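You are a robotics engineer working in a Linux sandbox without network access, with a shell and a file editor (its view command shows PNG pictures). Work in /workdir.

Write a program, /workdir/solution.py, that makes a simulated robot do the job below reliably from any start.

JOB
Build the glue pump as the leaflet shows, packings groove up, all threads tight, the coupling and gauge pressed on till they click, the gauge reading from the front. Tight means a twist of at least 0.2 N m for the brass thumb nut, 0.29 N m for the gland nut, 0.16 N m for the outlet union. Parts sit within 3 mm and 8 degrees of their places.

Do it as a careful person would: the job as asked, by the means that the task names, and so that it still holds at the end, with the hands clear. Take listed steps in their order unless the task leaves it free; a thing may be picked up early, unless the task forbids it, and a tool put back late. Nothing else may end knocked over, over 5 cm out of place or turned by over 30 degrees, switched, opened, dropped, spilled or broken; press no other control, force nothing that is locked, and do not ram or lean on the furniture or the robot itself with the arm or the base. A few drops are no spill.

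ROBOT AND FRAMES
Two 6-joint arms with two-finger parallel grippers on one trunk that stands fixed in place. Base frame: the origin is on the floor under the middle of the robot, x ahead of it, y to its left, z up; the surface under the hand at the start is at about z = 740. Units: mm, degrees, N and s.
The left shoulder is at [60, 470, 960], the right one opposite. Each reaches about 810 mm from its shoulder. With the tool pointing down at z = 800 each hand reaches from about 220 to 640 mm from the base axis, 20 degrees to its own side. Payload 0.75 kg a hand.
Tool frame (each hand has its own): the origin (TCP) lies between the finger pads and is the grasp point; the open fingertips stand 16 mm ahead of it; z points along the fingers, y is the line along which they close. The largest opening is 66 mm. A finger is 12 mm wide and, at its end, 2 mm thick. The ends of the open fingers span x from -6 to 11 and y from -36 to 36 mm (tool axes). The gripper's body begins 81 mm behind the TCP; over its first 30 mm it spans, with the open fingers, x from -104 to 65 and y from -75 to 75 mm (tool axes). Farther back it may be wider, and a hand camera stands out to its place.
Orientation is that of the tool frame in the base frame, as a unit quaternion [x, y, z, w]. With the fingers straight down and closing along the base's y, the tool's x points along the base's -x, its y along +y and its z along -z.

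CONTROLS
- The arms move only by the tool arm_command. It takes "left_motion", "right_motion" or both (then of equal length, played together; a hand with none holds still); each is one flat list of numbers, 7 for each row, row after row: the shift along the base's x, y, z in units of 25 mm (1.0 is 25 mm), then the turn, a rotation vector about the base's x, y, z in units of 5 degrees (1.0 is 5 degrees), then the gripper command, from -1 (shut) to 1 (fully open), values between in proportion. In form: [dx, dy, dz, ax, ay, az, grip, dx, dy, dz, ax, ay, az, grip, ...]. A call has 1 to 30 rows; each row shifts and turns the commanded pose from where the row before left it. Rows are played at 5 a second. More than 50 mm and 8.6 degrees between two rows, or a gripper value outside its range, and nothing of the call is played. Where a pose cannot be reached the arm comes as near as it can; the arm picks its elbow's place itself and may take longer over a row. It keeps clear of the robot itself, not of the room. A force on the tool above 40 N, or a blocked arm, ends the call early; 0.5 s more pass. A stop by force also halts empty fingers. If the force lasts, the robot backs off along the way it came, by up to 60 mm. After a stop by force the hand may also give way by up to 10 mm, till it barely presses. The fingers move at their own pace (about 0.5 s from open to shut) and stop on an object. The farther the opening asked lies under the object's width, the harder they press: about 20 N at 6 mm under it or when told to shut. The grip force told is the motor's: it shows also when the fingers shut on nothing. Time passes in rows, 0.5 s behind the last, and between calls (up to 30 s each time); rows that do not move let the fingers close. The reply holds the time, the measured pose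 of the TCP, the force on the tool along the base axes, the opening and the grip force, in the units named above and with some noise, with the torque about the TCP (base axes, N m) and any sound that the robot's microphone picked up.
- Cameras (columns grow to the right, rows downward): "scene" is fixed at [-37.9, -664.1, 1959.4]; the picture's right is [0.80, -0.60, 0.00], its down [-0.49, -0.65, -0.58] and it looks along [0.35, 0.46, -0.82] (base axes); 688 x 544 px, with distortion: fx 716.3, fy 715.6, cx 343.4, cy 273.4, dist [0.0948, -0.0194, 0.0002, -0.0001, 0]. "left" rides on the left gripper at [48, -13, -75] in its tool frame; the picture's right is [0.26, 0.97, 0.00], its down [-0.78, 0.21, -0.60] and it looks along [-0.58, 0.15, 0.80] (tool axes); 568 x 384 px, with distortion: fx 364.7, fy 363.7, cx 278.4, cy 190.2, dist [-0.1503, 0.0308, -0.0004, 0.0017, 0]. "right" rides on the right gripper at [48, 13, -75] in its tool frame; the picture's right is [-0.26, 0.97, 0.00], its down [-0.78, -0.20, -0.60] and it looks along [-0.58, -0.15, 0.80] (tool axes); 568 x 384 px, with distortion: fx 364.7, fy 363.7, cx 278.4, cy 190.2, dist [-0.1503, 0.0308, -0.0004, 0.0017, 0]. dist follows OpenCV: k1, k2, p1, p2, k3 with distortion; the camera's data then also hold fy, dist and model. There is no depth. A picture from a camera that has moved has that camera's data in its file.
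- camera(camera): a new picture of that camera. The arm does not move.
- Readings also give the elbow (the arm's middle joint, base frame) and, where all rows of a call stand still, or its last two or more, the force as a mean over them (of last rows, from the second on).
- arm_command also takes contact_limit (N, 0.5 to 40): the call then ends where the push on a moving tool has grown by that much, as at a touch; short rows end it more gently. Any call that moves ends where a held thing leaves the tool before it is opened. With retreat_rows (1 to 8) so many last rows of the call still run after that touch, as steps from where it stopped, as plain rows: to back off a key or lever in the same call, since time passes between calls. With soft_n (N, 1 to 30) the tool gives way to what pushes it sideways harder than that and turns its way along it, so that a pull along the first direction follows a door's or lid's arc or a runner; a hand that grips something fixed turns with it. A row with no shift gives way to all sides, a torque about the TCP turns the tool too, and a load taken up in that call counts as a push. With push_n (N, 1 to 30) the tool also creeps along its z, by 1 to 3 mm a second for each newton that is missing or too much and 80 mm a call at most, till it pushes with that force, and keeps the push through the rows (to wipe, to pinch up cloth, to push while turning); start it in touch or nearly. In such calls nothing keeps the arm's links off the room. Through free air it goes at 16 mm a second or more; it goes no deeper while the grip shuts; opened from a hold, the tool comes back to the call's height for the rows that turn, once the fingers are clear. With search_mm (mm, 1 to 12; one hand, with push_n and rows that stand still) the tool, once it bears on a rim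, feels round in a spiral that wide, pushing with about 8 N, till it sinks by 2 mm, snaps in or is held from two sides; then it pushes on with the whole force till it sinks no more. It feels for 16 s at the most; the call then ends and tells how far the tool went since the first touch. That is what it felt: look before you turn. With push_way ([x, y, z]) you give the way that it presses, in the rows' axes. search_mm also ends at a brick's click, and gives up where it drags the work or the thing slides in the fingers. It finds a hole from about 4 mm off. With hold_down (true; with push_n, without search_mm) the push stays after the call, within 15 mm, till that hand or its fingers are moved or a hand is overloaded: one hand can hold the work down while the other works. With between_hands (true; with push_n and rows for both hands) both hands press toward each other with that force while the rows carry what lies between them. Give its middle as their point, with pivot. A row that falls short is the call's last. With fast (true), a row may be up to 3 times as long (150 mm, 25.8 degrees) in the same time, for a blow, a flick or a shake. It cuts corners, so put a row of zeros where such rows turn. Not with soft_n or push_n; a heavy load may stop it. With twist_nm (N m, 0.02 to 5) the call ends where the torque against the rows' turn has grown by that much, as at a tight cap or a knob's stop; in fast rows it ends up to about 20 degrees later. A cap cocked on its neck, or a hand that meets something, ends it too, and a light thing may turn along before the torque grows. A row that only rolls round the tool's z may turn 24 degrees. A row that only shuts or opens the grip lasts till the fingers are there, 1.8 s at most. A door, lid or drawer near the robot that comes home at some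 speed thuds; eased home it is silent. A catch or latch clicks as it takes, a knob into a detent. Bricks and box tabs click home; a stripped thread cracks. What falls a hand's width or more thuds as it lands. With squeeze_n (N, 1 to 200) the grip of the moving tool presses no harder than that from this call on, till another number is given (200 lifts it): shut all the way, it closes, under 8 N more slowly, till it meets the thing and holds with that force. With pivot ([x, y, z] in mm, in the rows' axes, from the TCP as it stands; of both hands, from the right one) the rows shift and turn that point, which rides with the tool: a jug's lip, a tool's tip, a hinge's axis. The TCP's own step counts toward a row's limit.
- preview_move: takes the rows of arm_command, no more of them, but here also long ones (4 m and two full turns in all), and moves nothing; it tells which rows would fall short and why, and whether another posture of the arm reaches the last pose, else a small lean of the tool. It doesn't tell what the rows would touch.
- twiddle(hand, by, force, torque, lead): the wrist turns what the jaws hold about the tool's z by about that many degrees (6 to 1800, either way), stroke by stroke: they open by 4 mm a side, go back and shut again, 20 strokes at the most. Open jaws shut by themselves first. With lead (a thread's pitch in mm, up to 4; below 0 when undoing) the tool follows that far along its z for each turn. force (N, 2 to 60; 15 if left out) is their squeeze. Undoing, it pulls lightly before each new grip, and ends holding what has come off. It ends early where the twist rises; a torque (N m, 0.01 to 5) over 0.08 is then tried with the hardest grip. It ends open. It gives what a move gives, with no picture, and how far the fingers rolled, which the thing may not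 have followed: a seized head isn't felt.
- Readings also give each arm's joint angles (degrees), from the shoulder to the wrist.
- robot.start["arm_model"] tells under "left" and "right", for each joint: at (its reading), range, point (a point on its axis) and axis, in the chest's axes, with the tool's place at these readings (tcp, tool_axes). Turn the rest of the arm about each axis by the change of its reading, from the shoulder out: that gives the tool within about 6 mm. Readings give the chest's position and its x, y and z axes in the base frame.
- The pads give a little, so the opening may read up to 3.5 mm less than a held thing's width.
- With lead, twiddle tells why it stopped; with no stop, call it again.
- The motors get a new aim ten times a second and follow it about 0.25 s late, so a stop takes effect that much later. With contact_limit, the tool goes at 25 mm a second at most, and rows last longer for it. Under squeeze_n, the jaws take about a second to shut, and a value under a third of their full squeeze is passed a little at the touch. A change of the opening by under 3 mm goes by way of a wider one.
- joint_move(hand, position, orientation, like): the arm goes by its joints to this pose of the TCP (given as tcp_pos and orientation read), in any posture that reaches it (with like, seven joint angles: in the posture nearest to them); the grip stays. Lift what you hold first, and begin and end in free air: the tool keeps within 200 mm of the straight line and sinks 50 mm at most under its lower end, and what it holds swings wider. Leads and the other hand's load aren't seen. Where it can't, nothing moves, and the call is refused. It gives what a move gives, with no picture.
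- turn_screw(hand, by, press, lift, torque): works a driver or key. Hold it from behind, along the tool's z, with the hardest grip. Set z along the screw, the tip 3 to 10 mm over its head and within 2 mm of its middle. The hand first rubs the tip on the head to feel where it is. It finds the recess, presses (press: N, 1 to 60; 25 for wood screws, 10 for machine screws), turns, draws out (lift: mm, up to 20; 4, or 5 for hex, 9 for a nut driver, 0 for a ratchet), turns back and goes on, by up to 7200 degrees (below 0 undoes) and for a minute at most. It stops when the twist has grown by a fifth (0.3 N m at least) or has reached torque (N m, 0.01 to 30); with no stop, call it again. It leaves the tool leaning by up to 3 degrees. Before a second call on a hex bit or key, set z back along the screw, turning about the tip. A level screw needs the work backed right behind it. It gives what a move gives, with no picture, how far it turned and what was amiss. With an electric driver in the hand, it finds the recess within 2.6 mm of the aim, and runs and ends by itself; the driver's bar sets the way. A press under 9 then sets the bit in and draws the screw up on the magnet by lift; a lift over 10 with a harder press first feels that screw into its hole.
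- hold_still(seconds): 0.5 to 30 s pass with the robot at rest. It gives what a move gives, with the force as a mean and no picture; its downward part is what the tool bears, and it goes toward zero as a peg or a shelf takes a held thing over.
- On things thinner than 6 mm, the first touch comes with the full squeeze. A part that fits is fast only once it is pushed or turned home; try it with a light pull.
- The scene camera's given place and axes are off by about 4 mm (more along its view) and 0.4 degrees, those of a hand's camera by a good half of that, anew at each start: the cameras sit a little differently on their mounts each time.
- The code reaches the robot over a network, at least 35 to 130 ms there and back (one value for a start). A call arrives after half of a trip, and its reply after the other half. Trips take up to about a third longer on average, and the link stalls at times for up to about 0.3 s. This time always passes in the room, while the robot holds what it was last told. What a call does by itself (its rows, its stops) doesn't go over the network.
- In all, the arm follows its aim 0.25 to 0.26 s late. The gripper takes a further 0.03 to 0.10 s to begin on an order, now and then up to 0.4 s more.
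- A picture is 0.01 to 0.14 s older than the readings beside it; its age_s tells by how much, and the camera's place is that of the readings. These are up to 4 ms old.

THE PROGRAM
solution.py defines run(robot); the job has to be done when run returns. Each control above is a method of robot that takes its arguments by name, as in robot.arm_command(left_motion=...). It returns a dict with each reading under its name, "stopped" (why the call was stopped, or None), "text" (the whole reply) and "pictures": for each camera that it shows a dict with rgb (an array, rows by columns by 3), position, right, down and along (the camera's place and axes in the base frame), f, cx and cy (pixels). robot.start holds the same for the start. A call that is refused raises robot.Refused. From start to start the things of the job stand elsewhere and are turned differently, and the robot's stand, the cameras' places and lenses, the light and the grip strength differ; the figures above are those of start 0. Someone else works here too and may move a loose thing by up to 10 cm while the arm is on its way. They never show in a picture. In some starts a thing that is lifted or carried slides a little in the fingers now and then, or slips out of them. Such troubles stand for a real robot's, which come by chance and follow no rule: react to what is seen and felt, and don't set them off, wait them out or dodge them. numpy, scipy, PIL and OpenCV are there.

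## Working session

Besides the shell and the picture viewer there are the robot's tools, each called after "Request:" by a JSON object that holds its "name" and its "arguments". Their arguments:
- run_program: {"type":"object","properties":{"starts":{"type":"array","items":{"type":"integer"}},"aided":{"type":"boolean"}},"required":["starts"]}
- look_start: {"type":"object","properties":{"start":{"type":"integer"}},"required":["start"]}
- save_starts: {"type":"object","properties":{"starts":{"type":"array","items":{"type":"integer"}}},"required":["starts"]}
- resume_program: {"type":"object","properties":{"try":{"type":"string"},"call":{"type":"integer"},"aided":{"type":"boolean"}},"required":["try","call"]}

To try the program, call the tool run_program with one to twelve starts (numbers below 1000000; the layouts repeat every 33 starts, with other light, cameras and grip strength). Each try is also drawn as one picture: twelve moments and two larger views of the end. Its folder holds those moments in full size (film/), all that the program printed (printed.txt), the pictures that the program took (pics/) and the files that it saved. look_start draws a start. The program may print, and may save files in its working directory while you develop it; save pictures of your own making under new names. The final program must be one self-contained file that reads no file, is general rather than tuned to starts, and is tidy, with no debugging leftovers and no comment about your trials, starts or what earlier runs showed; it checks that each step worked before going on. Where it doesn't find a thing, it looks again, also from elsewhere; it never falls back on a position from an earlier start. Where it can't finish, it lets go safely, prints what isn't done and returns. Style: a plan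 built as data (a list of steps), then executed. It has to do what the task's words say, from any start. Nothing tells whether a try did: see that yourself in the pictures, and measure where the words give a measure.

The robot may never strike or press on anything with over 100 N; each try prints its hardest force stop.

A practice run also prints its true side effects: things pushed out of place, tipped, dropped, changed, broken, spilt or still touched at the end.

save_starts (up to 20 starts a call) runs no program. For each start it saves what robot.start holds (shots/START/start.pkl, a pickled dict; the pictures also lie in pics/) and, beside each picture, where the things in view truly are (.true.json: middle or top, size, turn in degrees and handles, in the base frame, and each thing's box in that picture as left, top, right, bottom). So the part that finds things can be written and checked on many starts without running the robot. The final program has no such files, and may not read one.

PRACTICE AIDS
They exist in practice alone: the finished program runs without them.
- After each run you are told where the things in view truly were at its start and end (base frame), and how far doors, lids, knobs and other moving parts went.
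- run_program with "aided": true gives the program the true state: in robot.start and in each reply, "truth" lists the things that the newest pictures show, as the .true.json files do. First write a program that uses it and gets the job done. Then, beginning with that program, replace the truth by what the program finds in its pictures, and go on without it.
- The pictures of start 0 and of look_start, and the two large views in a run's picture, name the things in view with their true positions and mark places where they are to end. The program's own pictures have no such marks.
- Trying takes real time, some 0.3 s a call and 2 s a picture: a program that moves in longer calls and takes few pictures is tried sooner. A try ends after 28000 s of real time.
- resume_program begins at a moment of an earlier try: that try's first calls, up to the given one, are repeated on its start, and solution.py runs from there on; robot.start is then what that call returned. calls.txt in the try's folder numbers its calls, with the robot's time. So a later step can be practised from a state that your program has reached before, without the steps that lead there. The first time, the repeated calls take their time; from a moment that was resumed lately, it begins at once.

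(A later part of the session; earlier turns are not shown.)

Request:
{"name": "run_program", "arguments": {"starts": [35,51,60,1,4,6,9,11,16,57,26,31], "aided": true}}

```text
start 35: the program ran to its end; ended at 2179 s after 1201 calls; force stops 0; side effects: none; picture: runs/036_start35/film.png
truly, at the start (base frame, mm): pump foot middle [431.0, 133.0, 800.0], turned -126.0 degrees; ceramic valve seat middle [485.0, 421.0, 748.0], turned 154.0 degrees; large steel ball middle [597.0, 304.0, 749.0], turned -24.0 degrees; brass ball cage middle [445.0, 648.0, 757.0], turned 1.0 degrees; pump cylinder middle [469.0, 342.0, 778.0], turned 2.0 degrees; orange gasket middle [441.0, 575.0, 744.0], turned -34.0 degrees; pump piston middle [529.0, 569.0, 790.0], turned 70.0 degrees; top casting middle [645.0, 483.0, 761.0], turned 2.0 degrees; support ring middle [582.0, -49.0, 744.0], turned -179.0 degrees; blue packing middle [367.0, -42.0, 744.0], turned -58.0 degrees; white packing middle [482.0, -104.0, 744.0], turned -36.0 degrees; blue packing middle [454.0, -196.0, 744.0], turned -96.0 degrees; small steel ball middle [365.0, 613.0, 747.0], turned -159.0 degrees; brass thumb nut middle [598.0, -253.0, 747.0], turned 112.0 degrees; brass thumb nut middle [676.0, -171.0, 747.0], turned 142.0 degrees; gland nut middle [472.0, -351.0, 751.0], turned 165.0 degrees
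truly, at the end (base frame, mm): pump foot middle [430.0, 133.0, 800.0], turned -126.0 degrees; pump cylinder middle [419.0, 141.0, 798.0], turned -15.0 degrees; orange gasket middle [419.0, 141.0, 826.0], turned -81.0 degrees; top casting middle [421.0, 156.0, 851.0], turned -7.0 degrees; brass thumb nut middle [466.0, 107.0, 854.0], turned 87.0 degrees; brass thumb nut middle [367.0, 118.0, 854.0], turned 148.0 degrees; brass thumb nut middle [426.0, 199.0, 854.0], turned -142.0 degrees; gland nut middle [420.0, 141.0, 874.0], turned -1.0 degrees; red rod coupling middle [419.0, 141.0, 903.0], turned -75.0 degrees; outlet union middle [371.0, 57.0, 783.0], turned 105.0 degrees; pressure gauge middle [485.0, 214.0, 781.0], turned -133.0 degrees; ball holder middle [367.0, 355.0, 746.0], turned -90.0 degrees
outlet union: its place is not to be seen
outlet union: its place is not to be seen
outlet union: its place is not to be seen
gauge: it sits too high
gauge: it sits too high
end

start 51: the program ran to its end; ended at 566 s after 332 calls; force stops 0; side effects: none; picture: runs/036_start51/film.png
truly, at the start (base frame, mm): pump foot middle [422.0, 96.0, 800.0], turned 90.0 degrees; ceramic valve seat middle [530.0, 138.0, 748.0], turned 14.0 degrees; large steel ball middle [341.0, 487.0, 749.0], turned -101.0 degrees; brass ball cage middle [338.0, 396.0, 757.0], turned -175.0 degrees; pump cylinder middle [275.0, 159.0, 778.0], turned -91.0 degrees; orange gasket middle [580.0, 513.0, 744.0], turned -79.0 degrees; pump piston middle [261.0, 458.0, 790.0], turned 180.0 degrees; top casting middle [497.0, 368.0, 761.0], turned 163.0 degrees; support ring middle [499.0, -193.0, 744.0], turned 34.0 degrees; blue packing middle [471.0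, -132.0, 744.0], turned 28.0 degrees; white packing middle [413.0, -316.0, 744.0], turned -108.0 degrees; blue packing middle [394.0, -93.0, 744.0], turned -52.0 degrees; small steel ball middle [384.0, 271.0, 747.0], turned 78.0 degrees; brass thumb nut middle [309.0, 85.0, 747.0], turned -88.0 degrees; brass thumb nut middle [451.0, -65.0, 747.0], turned 5.0 degrees; brass thumb nut middle [532.0, -102.0, 747.0], turned 125.0 degrees
truly, at the end (base frame, mm): pump foot middle [422.0, 96.0, 800.0], turned 90.0 degrees; ceramic valve seat middle [530.0, 138.0, 748.0], turned 14.0 degrees; large steel ball middle [341.0, 487.0, 749.0], turned -101.0 degrees; brass ball cage middle [338.0, 396.0, 757.0], turned -175.0 degrees; pump cylinder middle [275.0, 159.0, 778.0], turned -91.0 degrees; orange gasket middle [580.0, 513.0, 744.0], turned -79.0 degrees; pump piston middle [261.0, 458.0, 790.0], turned 180.0 degrees; top casting middle [497.0, 368.0, 761.0], turned 163.0 degrees; support ring middle [499.0, -193.0, 744.0], turned 34.0 degrees; blue packing middle [471.0, -132.0, 744.0], turned 28.0 degrees; white packing middle [413.0, -316.0, 744.0], turned -108.0 degrees; blue packing middle [394.0, -93.0, 744.0], turned -52.0 degrees; brass thumb nut middle [309.0, 85.0, 747.0], turned -88.0 degrees; brass thumb nut middle [451.0, -65.0, 747.0], turned 5.0 degrees; brass thumb nut middle [532.0, -102.0, 747.0], turned 125.0 degrees; gland nut middle [296.0, 10.0, 751.0], turned -97.0 degrees
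valve seat: the left fingers are shut on nothing
valve seat: the left fingers are shut on nothing
valve seat: the left fingers are shut on nothing
valve seat: the left fingers are shut on nothing
valve seat: the left fingers are shut on nothing
valve seat: the left fingers are shut on nothing
valve seat: the left fingers are shut on nothing
valve seat: the left fingers are shut on nothing
valve seat: the left fingers are shut on nothing
IMPASSE valve seat Impasse('9 attempts at the valve seat failed')
end

start 60: the program ran to its end; ended at 2142 s after 1163 calls; force stops 0; side effects: none; picture: runs/036_start60/film.png
truly, at the start (base frame, mm): pump foot middle [373.0, 111.0, 800.0], turned -91.0 degrees; ceramic valve seat middle [337.0, 287.0, 748.0], turned 47.0 degrees; large steel ball middle [342.0, 580.0, 749.0], turned 180.0 degrees; brass ball cage middle [219.0, 450.0, 757.0], turned -104.0 degrees; pump cylinder middle [493.0, 54.0, 778.0], turned 93.0 degrees; orange gasket middle [566.0, 468.0, 744.0], turned 9.0 degrees; pump piston middle [366.0, 417.0, 790.0], turned -65.0 degrees; top casting middle [494.0, 339.0, 761.0], turned -60.0 degrees; support ring middle [531.0, -101.0, 744.0], turned 96.0 degrees; blue packing middle [350.0, -140.0, 744.0], turned -2.0 degrees; white packing middle [386.0, -199.0, 744.0], turned -148.0 degrees; blue packing middle [238.0, -98.0, 744.0], turned -117.0 degrees; small steel ball middle [226.0, 368.0, 755.0], turned 52.0 degrees; brass thumb nut middle [247.0, -46.0, 747.0], turned -133.0 degrees; brass thumb nut middle [235.0, 46.0, 747.0], turned 63.0 degrees; brass thumb nut middle [330.0, -386.0, 747.0], turned 156.0 degrees
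truly, at the end (base frame, mm): pump foot middle [372.0, 112.0, 800.0], turned -91.0 degrees; pump cylinder middle [360.0, 112.0, 798.0], turned 82.0 degrees; orange gasket middle [360.0, 112.0, 826.0], turned 132.0 degrees; top casting middle [374.0, 112.0, 851.0], turned -92.0 degrees; small steel ball middle [226.0, 368.0, 755.0], turned 52.0 degrees; brass thumb nut middle [331.0, 163.0, 854.0], turned 2.0 degrees; brass thumb nut middle [417.0, 111.0, 854.0], turned 180.0 degrees; brass thumb nut middle [329.0, 63.0, 854.0], turned 72.0 degrees; gland nut middle [359.0, 113.0, 874.0], turned 116.0 degrees; red rod coupling middle [359.0, 112.0, 904.0], turned -7.0 degrees; outlet union middle [367.0, 15.0, 783.0], turned 99.0 degrees; pressure gauge middle [371.0, 209.0, 781.0], turned -97.0 degrees; ball holder middle [226.0, 324.0, 746.0], turned -110.0 degrees
valve seat: the left fingers are shut on nothing
gasket: the left fingers are shut on nothing
gasket: the left arm was stopped: stopped in row 3 (left hand): the held thing left the tool; the commanded pose is now the measured one
gasket: the left fingers are shut on nothing
small ball: the left arm was stopped: it fell short
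small ball: the left arm was stopped: it fell short
small ball: the left arm was stopped: it fell short
small ball: the left arm was stopped: it fell short
small ball: the left arm was stopped: it fell short
small ball: the left arm was stopped: it fell short
small ball: the left arm was stopped: it fell short
small ball: the left arm was stopped: it fell short
small ball: the left arm was stopped: it fell short
IMPASSE small ball Impasse('9 attempts at the small ball failed')
gauge: it sits too high
end

start 1: the program ran to its end; ended at 2168 s after 1252 calls; force stops 0; side effects: none; picture: runs/036_start1/film.png
truly, at the start (base frame, mm): pump foot middle [445.0, 96.0, 800.0], turned -94.0 degrees; ceramic valve seat middle [612.0, 517.0, 748.0], turned -138.0 degrees; large steel ball middle [341.0, 28.0, 749.0], turned 107.0 degrees; brass ball cage middle [419.0, 498.0, 757.0], turned 162.0 degrees; pump cylinder middle [346.0, 573.0, 778.0], turned -11.0 degrees; orange gasket middle [405.0, 409.0, 744.0], turned -84.0 degrees; pump piston middle [301.0, 466.0, 790.0], turned 124.0 degrees; top casting middle [541.0, 354.0, 761.0], turned 40.0 degrees; support ring middle [384.0, -346.0, 744.0], turned -77.0 degrees; blue packing middle [556.0, 22.0, 744.0], turned -168.0 degrees; white packing middle [529.0, -264.0, 744.0], turned -90.0 degrees; blue packing middle [570.0, -149.0, 744.0], turned -72.0 degrees; small steel ball middle [287.0, 301.0, 747.0], turned -24.0 degrees; brass thumb nut middle [601.0, 103.0, 747.0], turned 151.0 degrees; brass thumb nut middle [447.0, -164.0, 747.0], turned -149.0 degrees; brass thumb nut middle [296.0, -118.0, 747.0], turned 163.0 degrees
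truly, at the end (base frame, mm): pump foot middle [444.0, 97.0, 800.0], turned -95.0 degrees; pump cylinder middle [430.0, 98.0, 798.0], turned -80.0 degrees; orange gasket middle [430.0, 98.0, 826.0], turned -143.0 degrees; top casting middle [425.0, 111.0, 851.0], turned 25.0 degrees; brass thumb nut middle [489.0, 93.0, 854.0], turned 76.0 degrees; brass thumb nut middle [398.0, 50.0, 854.0], turned 175.0 degrees; brass thumb nut middle [406.0, 150.0, 854.0], turned 132.0 degrees; gland nut middle [431.0, 98.0, 874.0], turned -136.0 degrees; red rod coupling middle [431.0, 98.0, 903.0], turned -138.0 degrees; outlet union middle [433.0, 0.0, 783.0], turned -49.0 degrees; pressure gauge middle [449.0, 193.0, 781.0], turned -100.0 degrees; ball holder middle [367.0, 305.0, 746.0], turned -90.0 degrees
valve seat: it did not go right down
end

start 4: the program ran to its end; ended at 2380 s after 1282 calls; force stops 0; side effects: none; picture: runs/036_start4/film.png
truly, at the start (base frame, mm): pump foot middle [434.0, 169.0, 800.0], turned -91.0 degrees; ceramic valve seat middle [399.0, 594.0, 748.0], turned 173.0 degrees; large steel ball middle [327.0, 268.0, 749.0], turned 164.0 degrees; brass ball cage middle [286.0, 555.0, 757.0], turned -85.0 degrees; pump cylinder middle [548.0, 116.0, 778.0], turned -79.0 degrees; orange gasket middle [356.0, 450.0, 744.0], turned -76.0 degrees; pump piston middle [262.0, 492.0, 790.0], turned -47.0 degrees; top casting middle [545.0, 445.0, 761.0], turned -27.0 degrees; support ring middle [246.0, -122.0, 744.0], turned -92.0 degrees; blue packing middle [278.0, -64.0, 744.0], turned -84.0 degrees; white packing middle [522.0, -116.0, 744.0], turned -83.0 degrees; blue packing middle [424.0, -101.0,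 744.0], turned -29.0 degrees; small steel ball middle [425.0, 541.0, 747.0], turned 93.0 degrees; brass thumb nut middle [257.0, 84.0, 747.0], turned 66.0 degrees; brass thumb nut middle [326.0, -17.0, 747.0], turned -103.0 degrees; brass thumb nut middle [578.0, -237.0, 747.0], turned 171.0 degrees
truly, at the end (base frame, mm): pump foot middle [433.0, 170.0, 800.0], turned -91.0 degrees; pump cylinder middle [421.0, 170.0, 798.0], turned -12.0 degrees; orange gasket middle [420.0, 170.0, 826.0], turned -120.0 degrees; top casting middle [435.0, 170.0, 851.0], turned -91.0 degrees; brass thumb nut middle [478.0, 169.0, 854.0], turned 132.0 degrees; brass thumb nut middle [392.0, 221.0, 854.0], turned -103.0 degrees; brass thumb nut middle [390.0, 120.0, 854.0], turned -149.0 degrees; gland nut middle [420.0, 170.0, 874.0], turned 37.0 degrees; red rod coupling middle [421.0, 170.0, 903.0], turned -27.0 degrees; outlet union middle [428.0, 73.0, 783.0], turned 31.0 degrees; pressure gauge middle [432.0, 267.0, 781.0], turned -93.0 degrees; ball holder middle [317.0, 355.0, 746.0], turned -90.0 degrees
valve seat: it did not go on
valve seat: it did not go on
valve seat: it did not go on
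cylinder: the fingers did not close on the cylinder
top casting: it did not go right down
thumb nut: the left fingers are shut on nothing
gauge: it does not read from the front
end

start 6: the program ran to its end; ended at 1449 s after 771 calls; force stops 0; side effects: none; picture: runs/036_start6/film.png
truly, at the start (base frame, mm): pump foot middle [451.0, 67.0, 800.0], turned 158.0 degrees; ceramic valve seat middle [305.0, 394.0, 748.0], turned -29.0 degrees; brass ball cage middle [306.0, 271.0, 757.0], turned -30.0 degrees; pump cylinder middle [438.0, 280.0, 778.0], turned -83.0 degrees; orange gasket middle [436.0, 448.0, 744.0], turned 13.0 degrees; pump piston middle [542.0, 453.0, 790.0], turned -95.0 degrees; top casting middle [587.0, 340.0, 761.0], turned -5.0 degrees; support ring middle [553.0, -83.0, 744.0], turned 58.0 degrees; blue packing middle [446.0, -217.0, 744.0], turned -99.0 degrees; white packing middle [338.0, -219.0, 744.0], turned -121.0 degrees; blue packing middle [465.0, -285.0, 744.0], turned -66.0 degrees; small steel ball middle [339.0, -91.0, 747.0], turned -165.0 degrees; brass thumb nut middle [485.0, -140.0, 747.0], turned 36.0 degrees; brass thumb nut middle [673.0, -358.0, 747.0], turned 80.0 degrees; brass thumb nut middle [368.0, -148.0, 747.0], turned 93.0 degrees; gland nut middle [604.0, -254.0, 751.0], turned 115.0 degrees
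truly, at the end (base frame, mm): pump foot middle [445.0, 59.0, 800.0], turned 164.0 degrees; pump cylinder middle [450.0, 71.0, 798.0], turned -106.0 degrees; pump piston middle [450.0, 71.0, 852.0], turned -146.0 degrees; top casting middle [464.0, 74.0, 851.0], turned -76.0 degrees; support ring middle [553.0, -83.0, 744.0], turned 58.0 degrees; blue packing middle [446.0, -217.0, 744.0], turned -99.0 degrees; white packing middle [338.0, -219.0, 744.0], turned -121.0 degrees; blue packing middle [465.0, -285.0, 744.0], turned -66.0 degrees; brass thumb nut middle [673.0, -358.0, 747.0], turned 80.0 degrees; brass thumb nut middle [505.0, 85.0, 855.0], turned 13.0 degrees; gland nut middle [604.0, -254.0, 751.0], turned 115.0 degrees; red rod coupling middle [369.0, -342.0, 753.0], turned -10.0 degrees; pressure gauge middle [593.0, 310.0, 755.0], turned -164.0 degrees
thumb nut: the left arm was stopped: stopped in row 6 (left hand): the arm was blocked (hand on something outside); the commanded pose is now the measured one
thumb nut: it is not in its place
IMPASSE thumb nut Impasse('no hand can stand the thumb nut up again')
small ball: its place is not to be seen
small ball: its place is not to be seen
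small ball: its place is not to be seen
small ball: its place is not to be seen
small ball: its place is not to be seen
small ball: its place is not to be seen
small ball: its place is not to be seen
small ball: its place is not to be seen
small ball: its place is not to be seen
IMPASSE small ball Impasse('9 attempts at the small ball failed')
outlet union: its place is not to be seen
outlet union: its place is not to be seen
outlet union: its place is not to be seen
outlet union: its place is not to be seen
outlet union: its place is not to be seen
outlet union: its place is not to be seen
outlet union: its place is not to be seen
outlet union: its place is not to be seen
outlet union: its place is not to be seen
IMPASSE outlet union Impasse('9 attempts at the outlet union failed')
gauge: its place is not to be seen
gauge: its place is not to be seen
gauge: its place is not to be seen
gauge: its place is not to be seen
gauge: its place is not to be seen
gauge: its place is not to be seen
gauge: its place is not to be seen
gauge: its place is not to be seen
gauge: its place is not to be seen
IMPASSE gauge Impasse('9 attempts at the gauge failed')
end

start 9: the program ran to its end; ended at 2238 s after 1251 calls; force stops 0; side effects: none; picture: runs/036_start9/film.png
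truly, at the start (base frame, mm): pump foot middle [428.0, 126.0, 800.0], turned 176.0 degrees; ceramic valve seat middle [273.0, 434.0, 748.0], turned 96.0 degrees; large steel ball middle [334.0, 11.0, 749.0], turned 95.0 degrees; brass ball cage middle [402.0, 512.0, 757.0], turned -155.0 degrees; pump cylinder middle [495.0, 255.0, 778.0], turned 102.0 degrees; orange gasket middle [479.0, 354.0, 744.0], turned 98.0 degrees; pump piston middle [388.0, 434.0, 790.0], turned 106.0 degrees; top casting middle [655.0, 318.0, 761.0], turned 22.0 degrees; support ring middle [554.0, -54.0, 744.0], turned 27.0 degrees; blue packing middle [382.0, -161.0, 744.0], turned -95.0 degrees; white packing middle [291.0, -284.0, 744.0], turned -106.0 degrees; blue packing middle [439.0, -248.0, 744.0], turned -90.0 degrees; small steel ball middle [236.0, 202.0, 747.0], turned -135.0 degrees; brass thumb nut middle [319.0, -196.0, 747.0], turned 124.0 degrees; brass thumb nut middle [541.0, -239.0, 747.0], turned -95.0 degrees; brass thumb nut middle [278.0, -20.0, 747.0], turned -23.0 degrees
truly, at the end (base frame, mm): pump foot middle [427.0, 127.0, 800.0], turned 176.0 degrees; pump cylinder middle [429.0, 140.0, 798.0], turned 83.0 degrees; orange gasket middle [428.0, 140.0, 826.0], turned 65.0 degrees; pump piston middle [429.0, 140.0, 852.0], turned 65.0 degrees; top casting middle [416.0, 148.0, 851.0], turned 57.0 degrees; brass thumb nut middle [480.0, 166.0, 854.0], turned 136.0 degrees; brass thumb nut middle [380.0, 173.0, 854.0], turned -55.0 degrees; brass thumb nut middle [424.0, 82.0, 854.0], turned -24.0 degrees; gland nut middle [429.0, 140.0, 874.0], turned 53.0 degrees; red rod coupling middle [429.0, 140.0, 903.0], turned -147.0 degrees; outlet union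 middle [331.0, 137.0, 783.0], turned 29.0 degrees; pressure gauge middle [524.0, 124.0, 781.0], turned -180.0 degrees; ball holder middle [317.0, 305.0, 746.0], turned -90.0 degrees
top casting: the left arm was stopped: it fell short
top casting: it did not go right down
top casting: its place is not to be seen
top casting: it did not go right down
top casting: it did not go right down
top casting: it did not go right down
end

start 11: the program ran to its end; ended at 2481 s after 1349 calls; force stops 0; side effects: none; picture: runs/036_start11/film.png
truly, at the start (base frame, mm): pump foot middle [484.0, 90.0, 800.0], turned -75.0 degrees; ceramic valve seat middle [268.0, 409.0, 748.0], turned -71.0 degrees; large steel ball middle [337.0, 35.0, 749.0], turned 38.0 degrees; brass ball cage middle [256.0, 489.0, 757.0], turned 44.0 degrees; pump cylinder middle [285.0, 105.0, 778.0], turned -71.0 degrees; orange gasket middle [391.0, 327.0, 744.0], turned -89.0 degrees; pump piston middle [346.0, 503.0, 790.0], turned -78.0 degrees; top casting middle [511.0, 345.0, 761.0], turned -22.0 degrees; support ring middle [348.0, -391.0, 744.0], turned 130.0 degrees; blue packing middle [354.0, -72.0, 744.0], turned -107.0 degrees; white packing middle [344.0, -298.0, 744.0], turned -119.0 degrees; blue packing middle [375.0, -176.0, 744.0], turned -77.0 degrees; small steel ball middle [335.0, 392.0, 747.0], turned -132.0 degrees; brass thumb nut middle [516.0, -85.0, 747.0], turned -15.0 degrees; brass thumb nut middle [350.0, -21.0, 747.0], turned -86.0 degrees; brass thumb nut middle [474.0, -161.0, 747.0], turned 177.0 degrees
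truly, at the end (base frame, mm): pump foot middle [483.0, 91.0, 800.0], turned -75.0 degrees; pump cylinder middle [471.0, 87.0, 798.0], turned -57.0 degrees; orange gasket middle [470.0, 87.0, 826.0], turned -162.0 degrees; top casting middle [485.0, 91.0, 851.0], turned -75.0 degrees; small steel ball middle [506.0, -3.0, 777.0], turned 41.0 degrees; brass thumb nut middle [527.0, 103.0, 854.0], turned -99.0 degrees; brass thumb nut middle [430.0, 128.0, 854.0], turned -80.0 degrees; brass thumb nut middle [456.0, 32.0, 854.0], turned -132.0 degrees; gland nut middle [471.0, 87.0, 874.0], turned 59.0 degrees; red rod coupling middle [471.0, 87.0, 904.0], turned -59.0 degrees; outlet union middle [290.0, -218.0, 762.0], turned 67.0 degrees; pressure gauge middle [455.0, 184.0, 781.0], turned -74.0 degrees; ball holder middle [317.0, 305.0, 746.0], turned -90.0 degrees
cylinder: it did not go right down
thumb nut: it is not in its place
thumb nut: the left fingers are shut on nothing
support ring: the left arm was stopped: stopped in row 5 (left hand): the held thing left the tool; the commanded pose is now the measured one
small ball: it sits too high
small ball: it sits too high
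outlet union: the right arm was stopped: it fell short
outlet union: the right hand does not reach [513.0 -17.0 825.0]
outlet union: the right hand does not reach [513.0 -17.0 825.0]
outlet union: the right hand does not reach [513.0 -17.0 825.0]
outlet union: the right hand does not reach [513.0 -17.0 825.0]
outlet union: the right hand does not reach [513.0 -17.0 825.0]
outlet union: the right hand does not reach [513.0 -17.0 825.0]
outlet union: the right hand does not reach [513.0 -17.0 825.0]
outlet union: the right hand does not reach [513.0 -17.0 825.0]
IMPASSE outlet union Impasse('9 attempts at the outlet union failed')
While withdrawing: the right hand does not reach [513.0 -17.0 825.0]
While withdrawing: the right hand does not reach [513.0 -17.0 825.0]
While withdrawing: the right hand does not reach [513.0 -17.0 825.0]
gauge: the right hand does not reach [407.0 140.0 859.0]
end

start 16: the program ran to its end; ended at 2255 s after 1293 calls; force stops 10, the hardest at 40 N; side effects: none; picture: runs/036_start16/film.png
truly, at the start (base frame, mm): pump foot middle [488.0, -41.0, 800.0], turned 88.0 degrees; ceramic valve seat middle [351.0, 490.0, 748.0], turned 32.0 degrees; large steel ball middle [297.0, 246.0, 749.0], turned -77.0 degrees; brass ball cage middle [384.0, 401.0, 757.0], turned -16.0 degrees; pump cylinder middle [553.0, 190.0, 778.0], turned -71.0 degrees; orange gasket middle [323.0, 151.0, 744.0], turned -15.0 degrees; pump piston middle [667.0, 370.0, 790.0], turned 87.0 degrees; top casting middle [556.0, 301.0, 761.0], turned -6.0 degrees; support ring middle [290.0, -139.0, 744.0], turned 52.0 degrees; blue packing middle [382.0, -164.0, 744.0], turned -77.0 degrees; white packing middle [518.0, -340.0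, 744.0], turned 76.0 degrees; blue packing middle [445.0, -308.0, 744.0], turned -117.0 degrees; small steel ball middle [392.0, 65.0, 747.0], turned 152.0 degrees; brass thumb nut middle [532.0, -240.0, 747.0], turned 141.0 degrees; brass thumb nut middle [320.0, -82.0, 747.0], turned 136.0 degrees; brass thumb nut middle [455.0, 118.0, 747.0], turned 161.0 degrees
truly, at the end (base frame, mm): pump foot middle [487.0, -41.0, 800.0], turned 88.0 degrees; pump cylinder middle [501.0, -42.0, 798.0], turned -136.0 degrees; orange gasket middle [506.0, 0.0, 785.0], turned 138.0 degrees; pump piston middle [501.0, -41.0, 852.0], turned 13.0 degrees; top casting middle [505.0, -28.0, 850.0], turned -14.0 degrees; support ring middle [290.0, -139.0, 744.0], turned 52.0 degrees; blue packing middle [382.0, -164.0, 744.0], turned -77.0 degrees; white packing middle [518.0, -340.0, 744.0], turned 76.0 degrees; blue packing middle [445.0, -308.0, 744.0], turned -117.0 degrees; brass thumb nut middle [528.0, -93.0, 854.0], turned 130.0 degrees; brass thumb nut middle [443.0, -39.0, 854.0], turned 124.0 degrees; brass thumb nut middle [531.0, 8.0, 854.0], turned 158.0 degrees; gland nut middle [299.0, 58.0, 751.0], turned 14.0 degrees; red rod coupling middle [365.0, -291.0, 753.0], turned -108.0 degrees; outlet union middle [494.0, 56.0, 783.0], turned -151.0 degrees; pressure gauge middle [487.0, -138.0, 781.0], turned 93.0 degrees
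top casting: it did not go on
top casting: its place is not to be seen
thumb nut: the left arm was stopped: stopped in row 3 (left hand): the force on the tool passed its limit at 40 N (the readings are from after the stop); the commanded pose is now the measured one
thumb nut: the left arm was stopped: stopped in row 4 (left hand): the force on the tool passed its limit at 40 N (the readings are from after the stop); the commanded pose is now the measured one
thumb nut: the left arm was stopped: stopped in row 3 (left hand): the force on the tool passed its limit at 40 N (the readings are from after the stop); the commanded pose is now the measured one
thumb nut: the left arm was stopped: stopped in row 3 (left hand): the force on the tool passed its limit at 40 N (the readings are from after the stop); the commanded pose is now the measured one
thumb nut: the left arm was stopped: stopped in row 3 (left hand): the force on the tool passed its limit at 40 N (the readings are from after the stop); the commanded pose is now the measured one
thumb nut: the left arm was stopped: stopped in row 3 (left hand): the force on the tool passed its limit at 40 N (the readings are from after the stop); the commanded pose is now the measured one
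thumb nut: the left arm was stopped: stopped in row 4 (left hand): the force on the tool passed its limit at 40 N (the readings are from after the stop); the commanded pose is now the measured one
thumb nut: the left arm was stopped: stopped in row 3 (left hand): the force on the tool passed its limit at 40 N (the readings are from after the stop); the commanded pose is now the measured one
thumb nut: the left arm was stopped: stopped in row 3 (left hand): the force on the tool passed its limit at 40 N (the readings are from after the stop); the commanded pose is now the measured one
IMPASSE thumb nut Impasse('9 attempts at the thumb nut failed')
While withdrawing: the left arm was stopped: stopped in row 3 (left hand): the force on the tool passed its limit at 40 N (the readings are from after the stop); the commanded pose is now the measured one
small ball: the left arm was stopped: it fell short
small ball: the left arm was stopped: it fell short
end

start 57: the program ran to its end; ended at 2563 s after 1534 calls; force stops 0; side effects: none; picture: runs/036_start57/film.png
truly, at the start (base frame, mm): pump foot middle [512.0, 101.0, 800.0], turned -87.0 degrees; ceramic valve seat middle [299.0, 283.0, 748.0], turned 103.0 degrees; large steel ball middle [328.0, 27.0, 749.0], turned 100.0 degrees; brass ball cage middle [316.0, 482.0, 757.0], turned 124.0 degrees; pump cylinder middle [478.0, 320.0, 778.0], turned 160.0 degrees; orange gasket middle [472.0, 448.0, 744.0], turned -59.0 degrees; pump piston middle [310.0, 165.0, 790.0], turned 69.0 degrees; top casting middle [598.0, 344.0, 761.0], turned 91.0 degrees; support ring middle [377.0, -140.0, 744.0], turned 34.0 degrees; blue packing middle [455.0, -213.0, 744.0], turned -94.0 degrees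; white packing middle [358.0, -293.0, 744.0], turned -118.0 degrees; blue packing middle [337.0, -224.0, 744.0], turned -60.0 degrees; small steel ball middle [363.0, 174.0, 747.0], turned 171.0 degrees; brass thumb nut middle [332.0, -426.0, 747.0], turned -69.0 degrees; brass thumb nut middle [358.0, 72.0, 747.0], turned 95.0 degrees; brass thumb nut middle [555.0, -120.0, 747.0], turned 168.0 degrees
truly, at the end (base frame, mm): pump foot middle [511.0, 101.0, 800.0], turned -87.0 degrees; pump cylinder middle [498.0, 100.0, 798.0], turned 140.0 degrees; top casting middle [490.0, 112.0, 851.0], turned 32.0 degrees; brass thumb nut middle [466.0, 149.0, 854.0], turned -99.0 degrees; red rod coupling middle [498.0, 100.0, 903.0], turned -79.0 degrees; outlet union middle [513.0, 4.0, 783.0], turned 173.0 degrees; pressure gauge middle [503.0, 198.0, 781.0], turned -86.0 degrees; ball holder middle [367.0, 255.0, 746.0], turned -90.0 degrees
large ball: it is not in its place
end

start 26: the program ran to its end; ended at 2697 s after 1567 calls; force stops 0; side effects: none; picture: runs/036_start26/film.png
truly, at the start (base frame, mm): pump foot middle [474.0, 110.0, 800.0], turned -74.0 degrees; ceramic valve seat middle [295.0, 131.0, 748.0], turned 2.0 degrees; large steel ball middle [352.0, 405.0, 749.0], turned 161.0 degrees; brass ball cage middle [341.0, 463.0, 757.0], turned -115.0 degrees; pump cylinder middle [421.0, 301.0, 778.0], turned -90.0 degrees; orange gasket middle [435.0, 416.0, 744.0], turned -19.0 degrees; pump piston middle [249.0, 509.0, 790.0], turned 168.0 degrees; top casting middle [610.0, 377.0, 761.0], turned 47.0 degrees; support ring middle [469.0, -262.0, 744.0], turned -57.0 degrees; blue packing middle [417.0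, -55.0, 744.0], turned -10.0 degrees; white packing middle [330.0, -287.0, 744.0], turned -32.0 degrees; blue packing middle [372.0, -149.0, 744.0], turned -107.0 degrees; small steel ball middle [353.0, 159.0, 747.0], turned -178.0 degrees; brass thumb nut middle [273.0, -297.0, 747.0], turned -41.0 degrees; brass thumb nut middle [345.0, 102.0, 747.0], turned 177.0 degrees; brass thumb nut middle [265.0, 23.0, 747.0], turned 88.0 degrees
truly, at the end (base frame, mm): pump foot middle [472.0, 111.0, 800.0], turned -75.0 degrees; pump cylinder middle [460.0, 107.0, 798.0], turned -124.0 degrees; orange gasket middle [459.0, 107.0, 826.0], turned -119.0 degrees; top casting middle [449.0, 118.0, 851.0], turned 44.0 degrees; brass thumb nut middle [445.0, 51.0, 854.0], turned -11.0 degrees; brass thumb nut middle [516.0, 122.0, 854.0], turned 55.0 degrees; brass thumb nut middle [419.0, 148.0, 854.0], turned 86.0 degrees; gland nut middle [460.0, 107.0, 874.0], turned 94.0 degrees; red rod coupling middle [460.0, 107.0, 904.0], turned 127.0 degrees; outlet union middle [495.0, 16.0, 783.0], turned 20.0 degrees; pressure gauge middle [444.0, 203.0, 781.0], turned -79.0 degrees; ball holder middle [317.0, 305.0, 746.0], turned -90.0 degrees
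top casting: it did not go right down
top casting: it did not go right down
top casting: it did not go right down
top casting: it did not go right down
top casting: it did not go right down
top casting: it did not go right down
gauge: it does not read from the front
end

start 31: the program ran to its end; ended at 2536 s after 1500 calls; force stops 0; side effects: none; picture: runs/036_start31/film.png
truly, at the start (base frame, mm): pump foot middle [482.0, 14.0, 800.0], turned -90.0 degrees; ceramic valve seat middle [470.0, 520.0, 748.0], turned -94.0 degrees; large steel ball middle [381.0, 337.0, 749.0], turned -146.0 degrees; brass ball cage middle [323.0, 415.0, 757.0], turned 20.0 degrees; pump cylinder middle [569.0, 211.0, 778.0], turned -97.0 degrees; orange gasket middle [435.0, 231.0, 744.0], turned -99.0 degrees; pump piston middle [473.0, 398.0, 790.0], turned -160.0 degrees; top casting middle [626.0, 373.0, 761.0], turned 69.0 degrees; support ring middle [376.0, -168.0, 744.0], turned -45.0 degrees; blue packing middle [355.0, -116.0, 744.0], turned -60.0 degrees; white packing middle [473.0, -191.0, 744.0], turned -66.0 degrees; blue packing middle [487.0, -272.0, 744.0], turned -103.0 degrees; small steel ball middle [373.0, 431.0, 747.0], turned -36.0 degrees; brass thumb nut middle [294.0, -298.0, 747.0], turned 22.0 degrees; brass thumb nut middle [368.0, -12.0, 747.0], turned 86.0 degrees; brass thumb nut middle [602.0, -138.0, 747.0], turned -165.0 degrees
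truly, at the end (base frame, mm): pump foot middle [481.0, 15.0, 800.0], turned -90.0 degrees; pump cylinder middle [467.0, 15.0, 798.0], turned -125.0 degrees; orange gasket middle [467.0, 14.0, 826.0], turned -5.0 degrees; top casting middle [460.0, 28.0, 851.0], turned 30.0 degrees; brass thumb nut middle [439.0, -35.0, 854.0], turned 134.0 degrees; brass thumb nut middle [526.0, 15.0, 854.0], turned 30.0 degrees; brass thumb nut middle [439.0, 66.0, 854.0], turned 159.0 degrees; gland nut middle [467.0, 15.0, 874.0], turned 79.0 degrees; red rod coupling middle [467.0, 15.0, 903.0], turned 31.0 degrees; pressure gauge middle [478.0, 112.0, 781.0], turned -92.0 degrees; ball holder middle [367.0, 255.0, 746.0], turned -90.0 degrees
end
```

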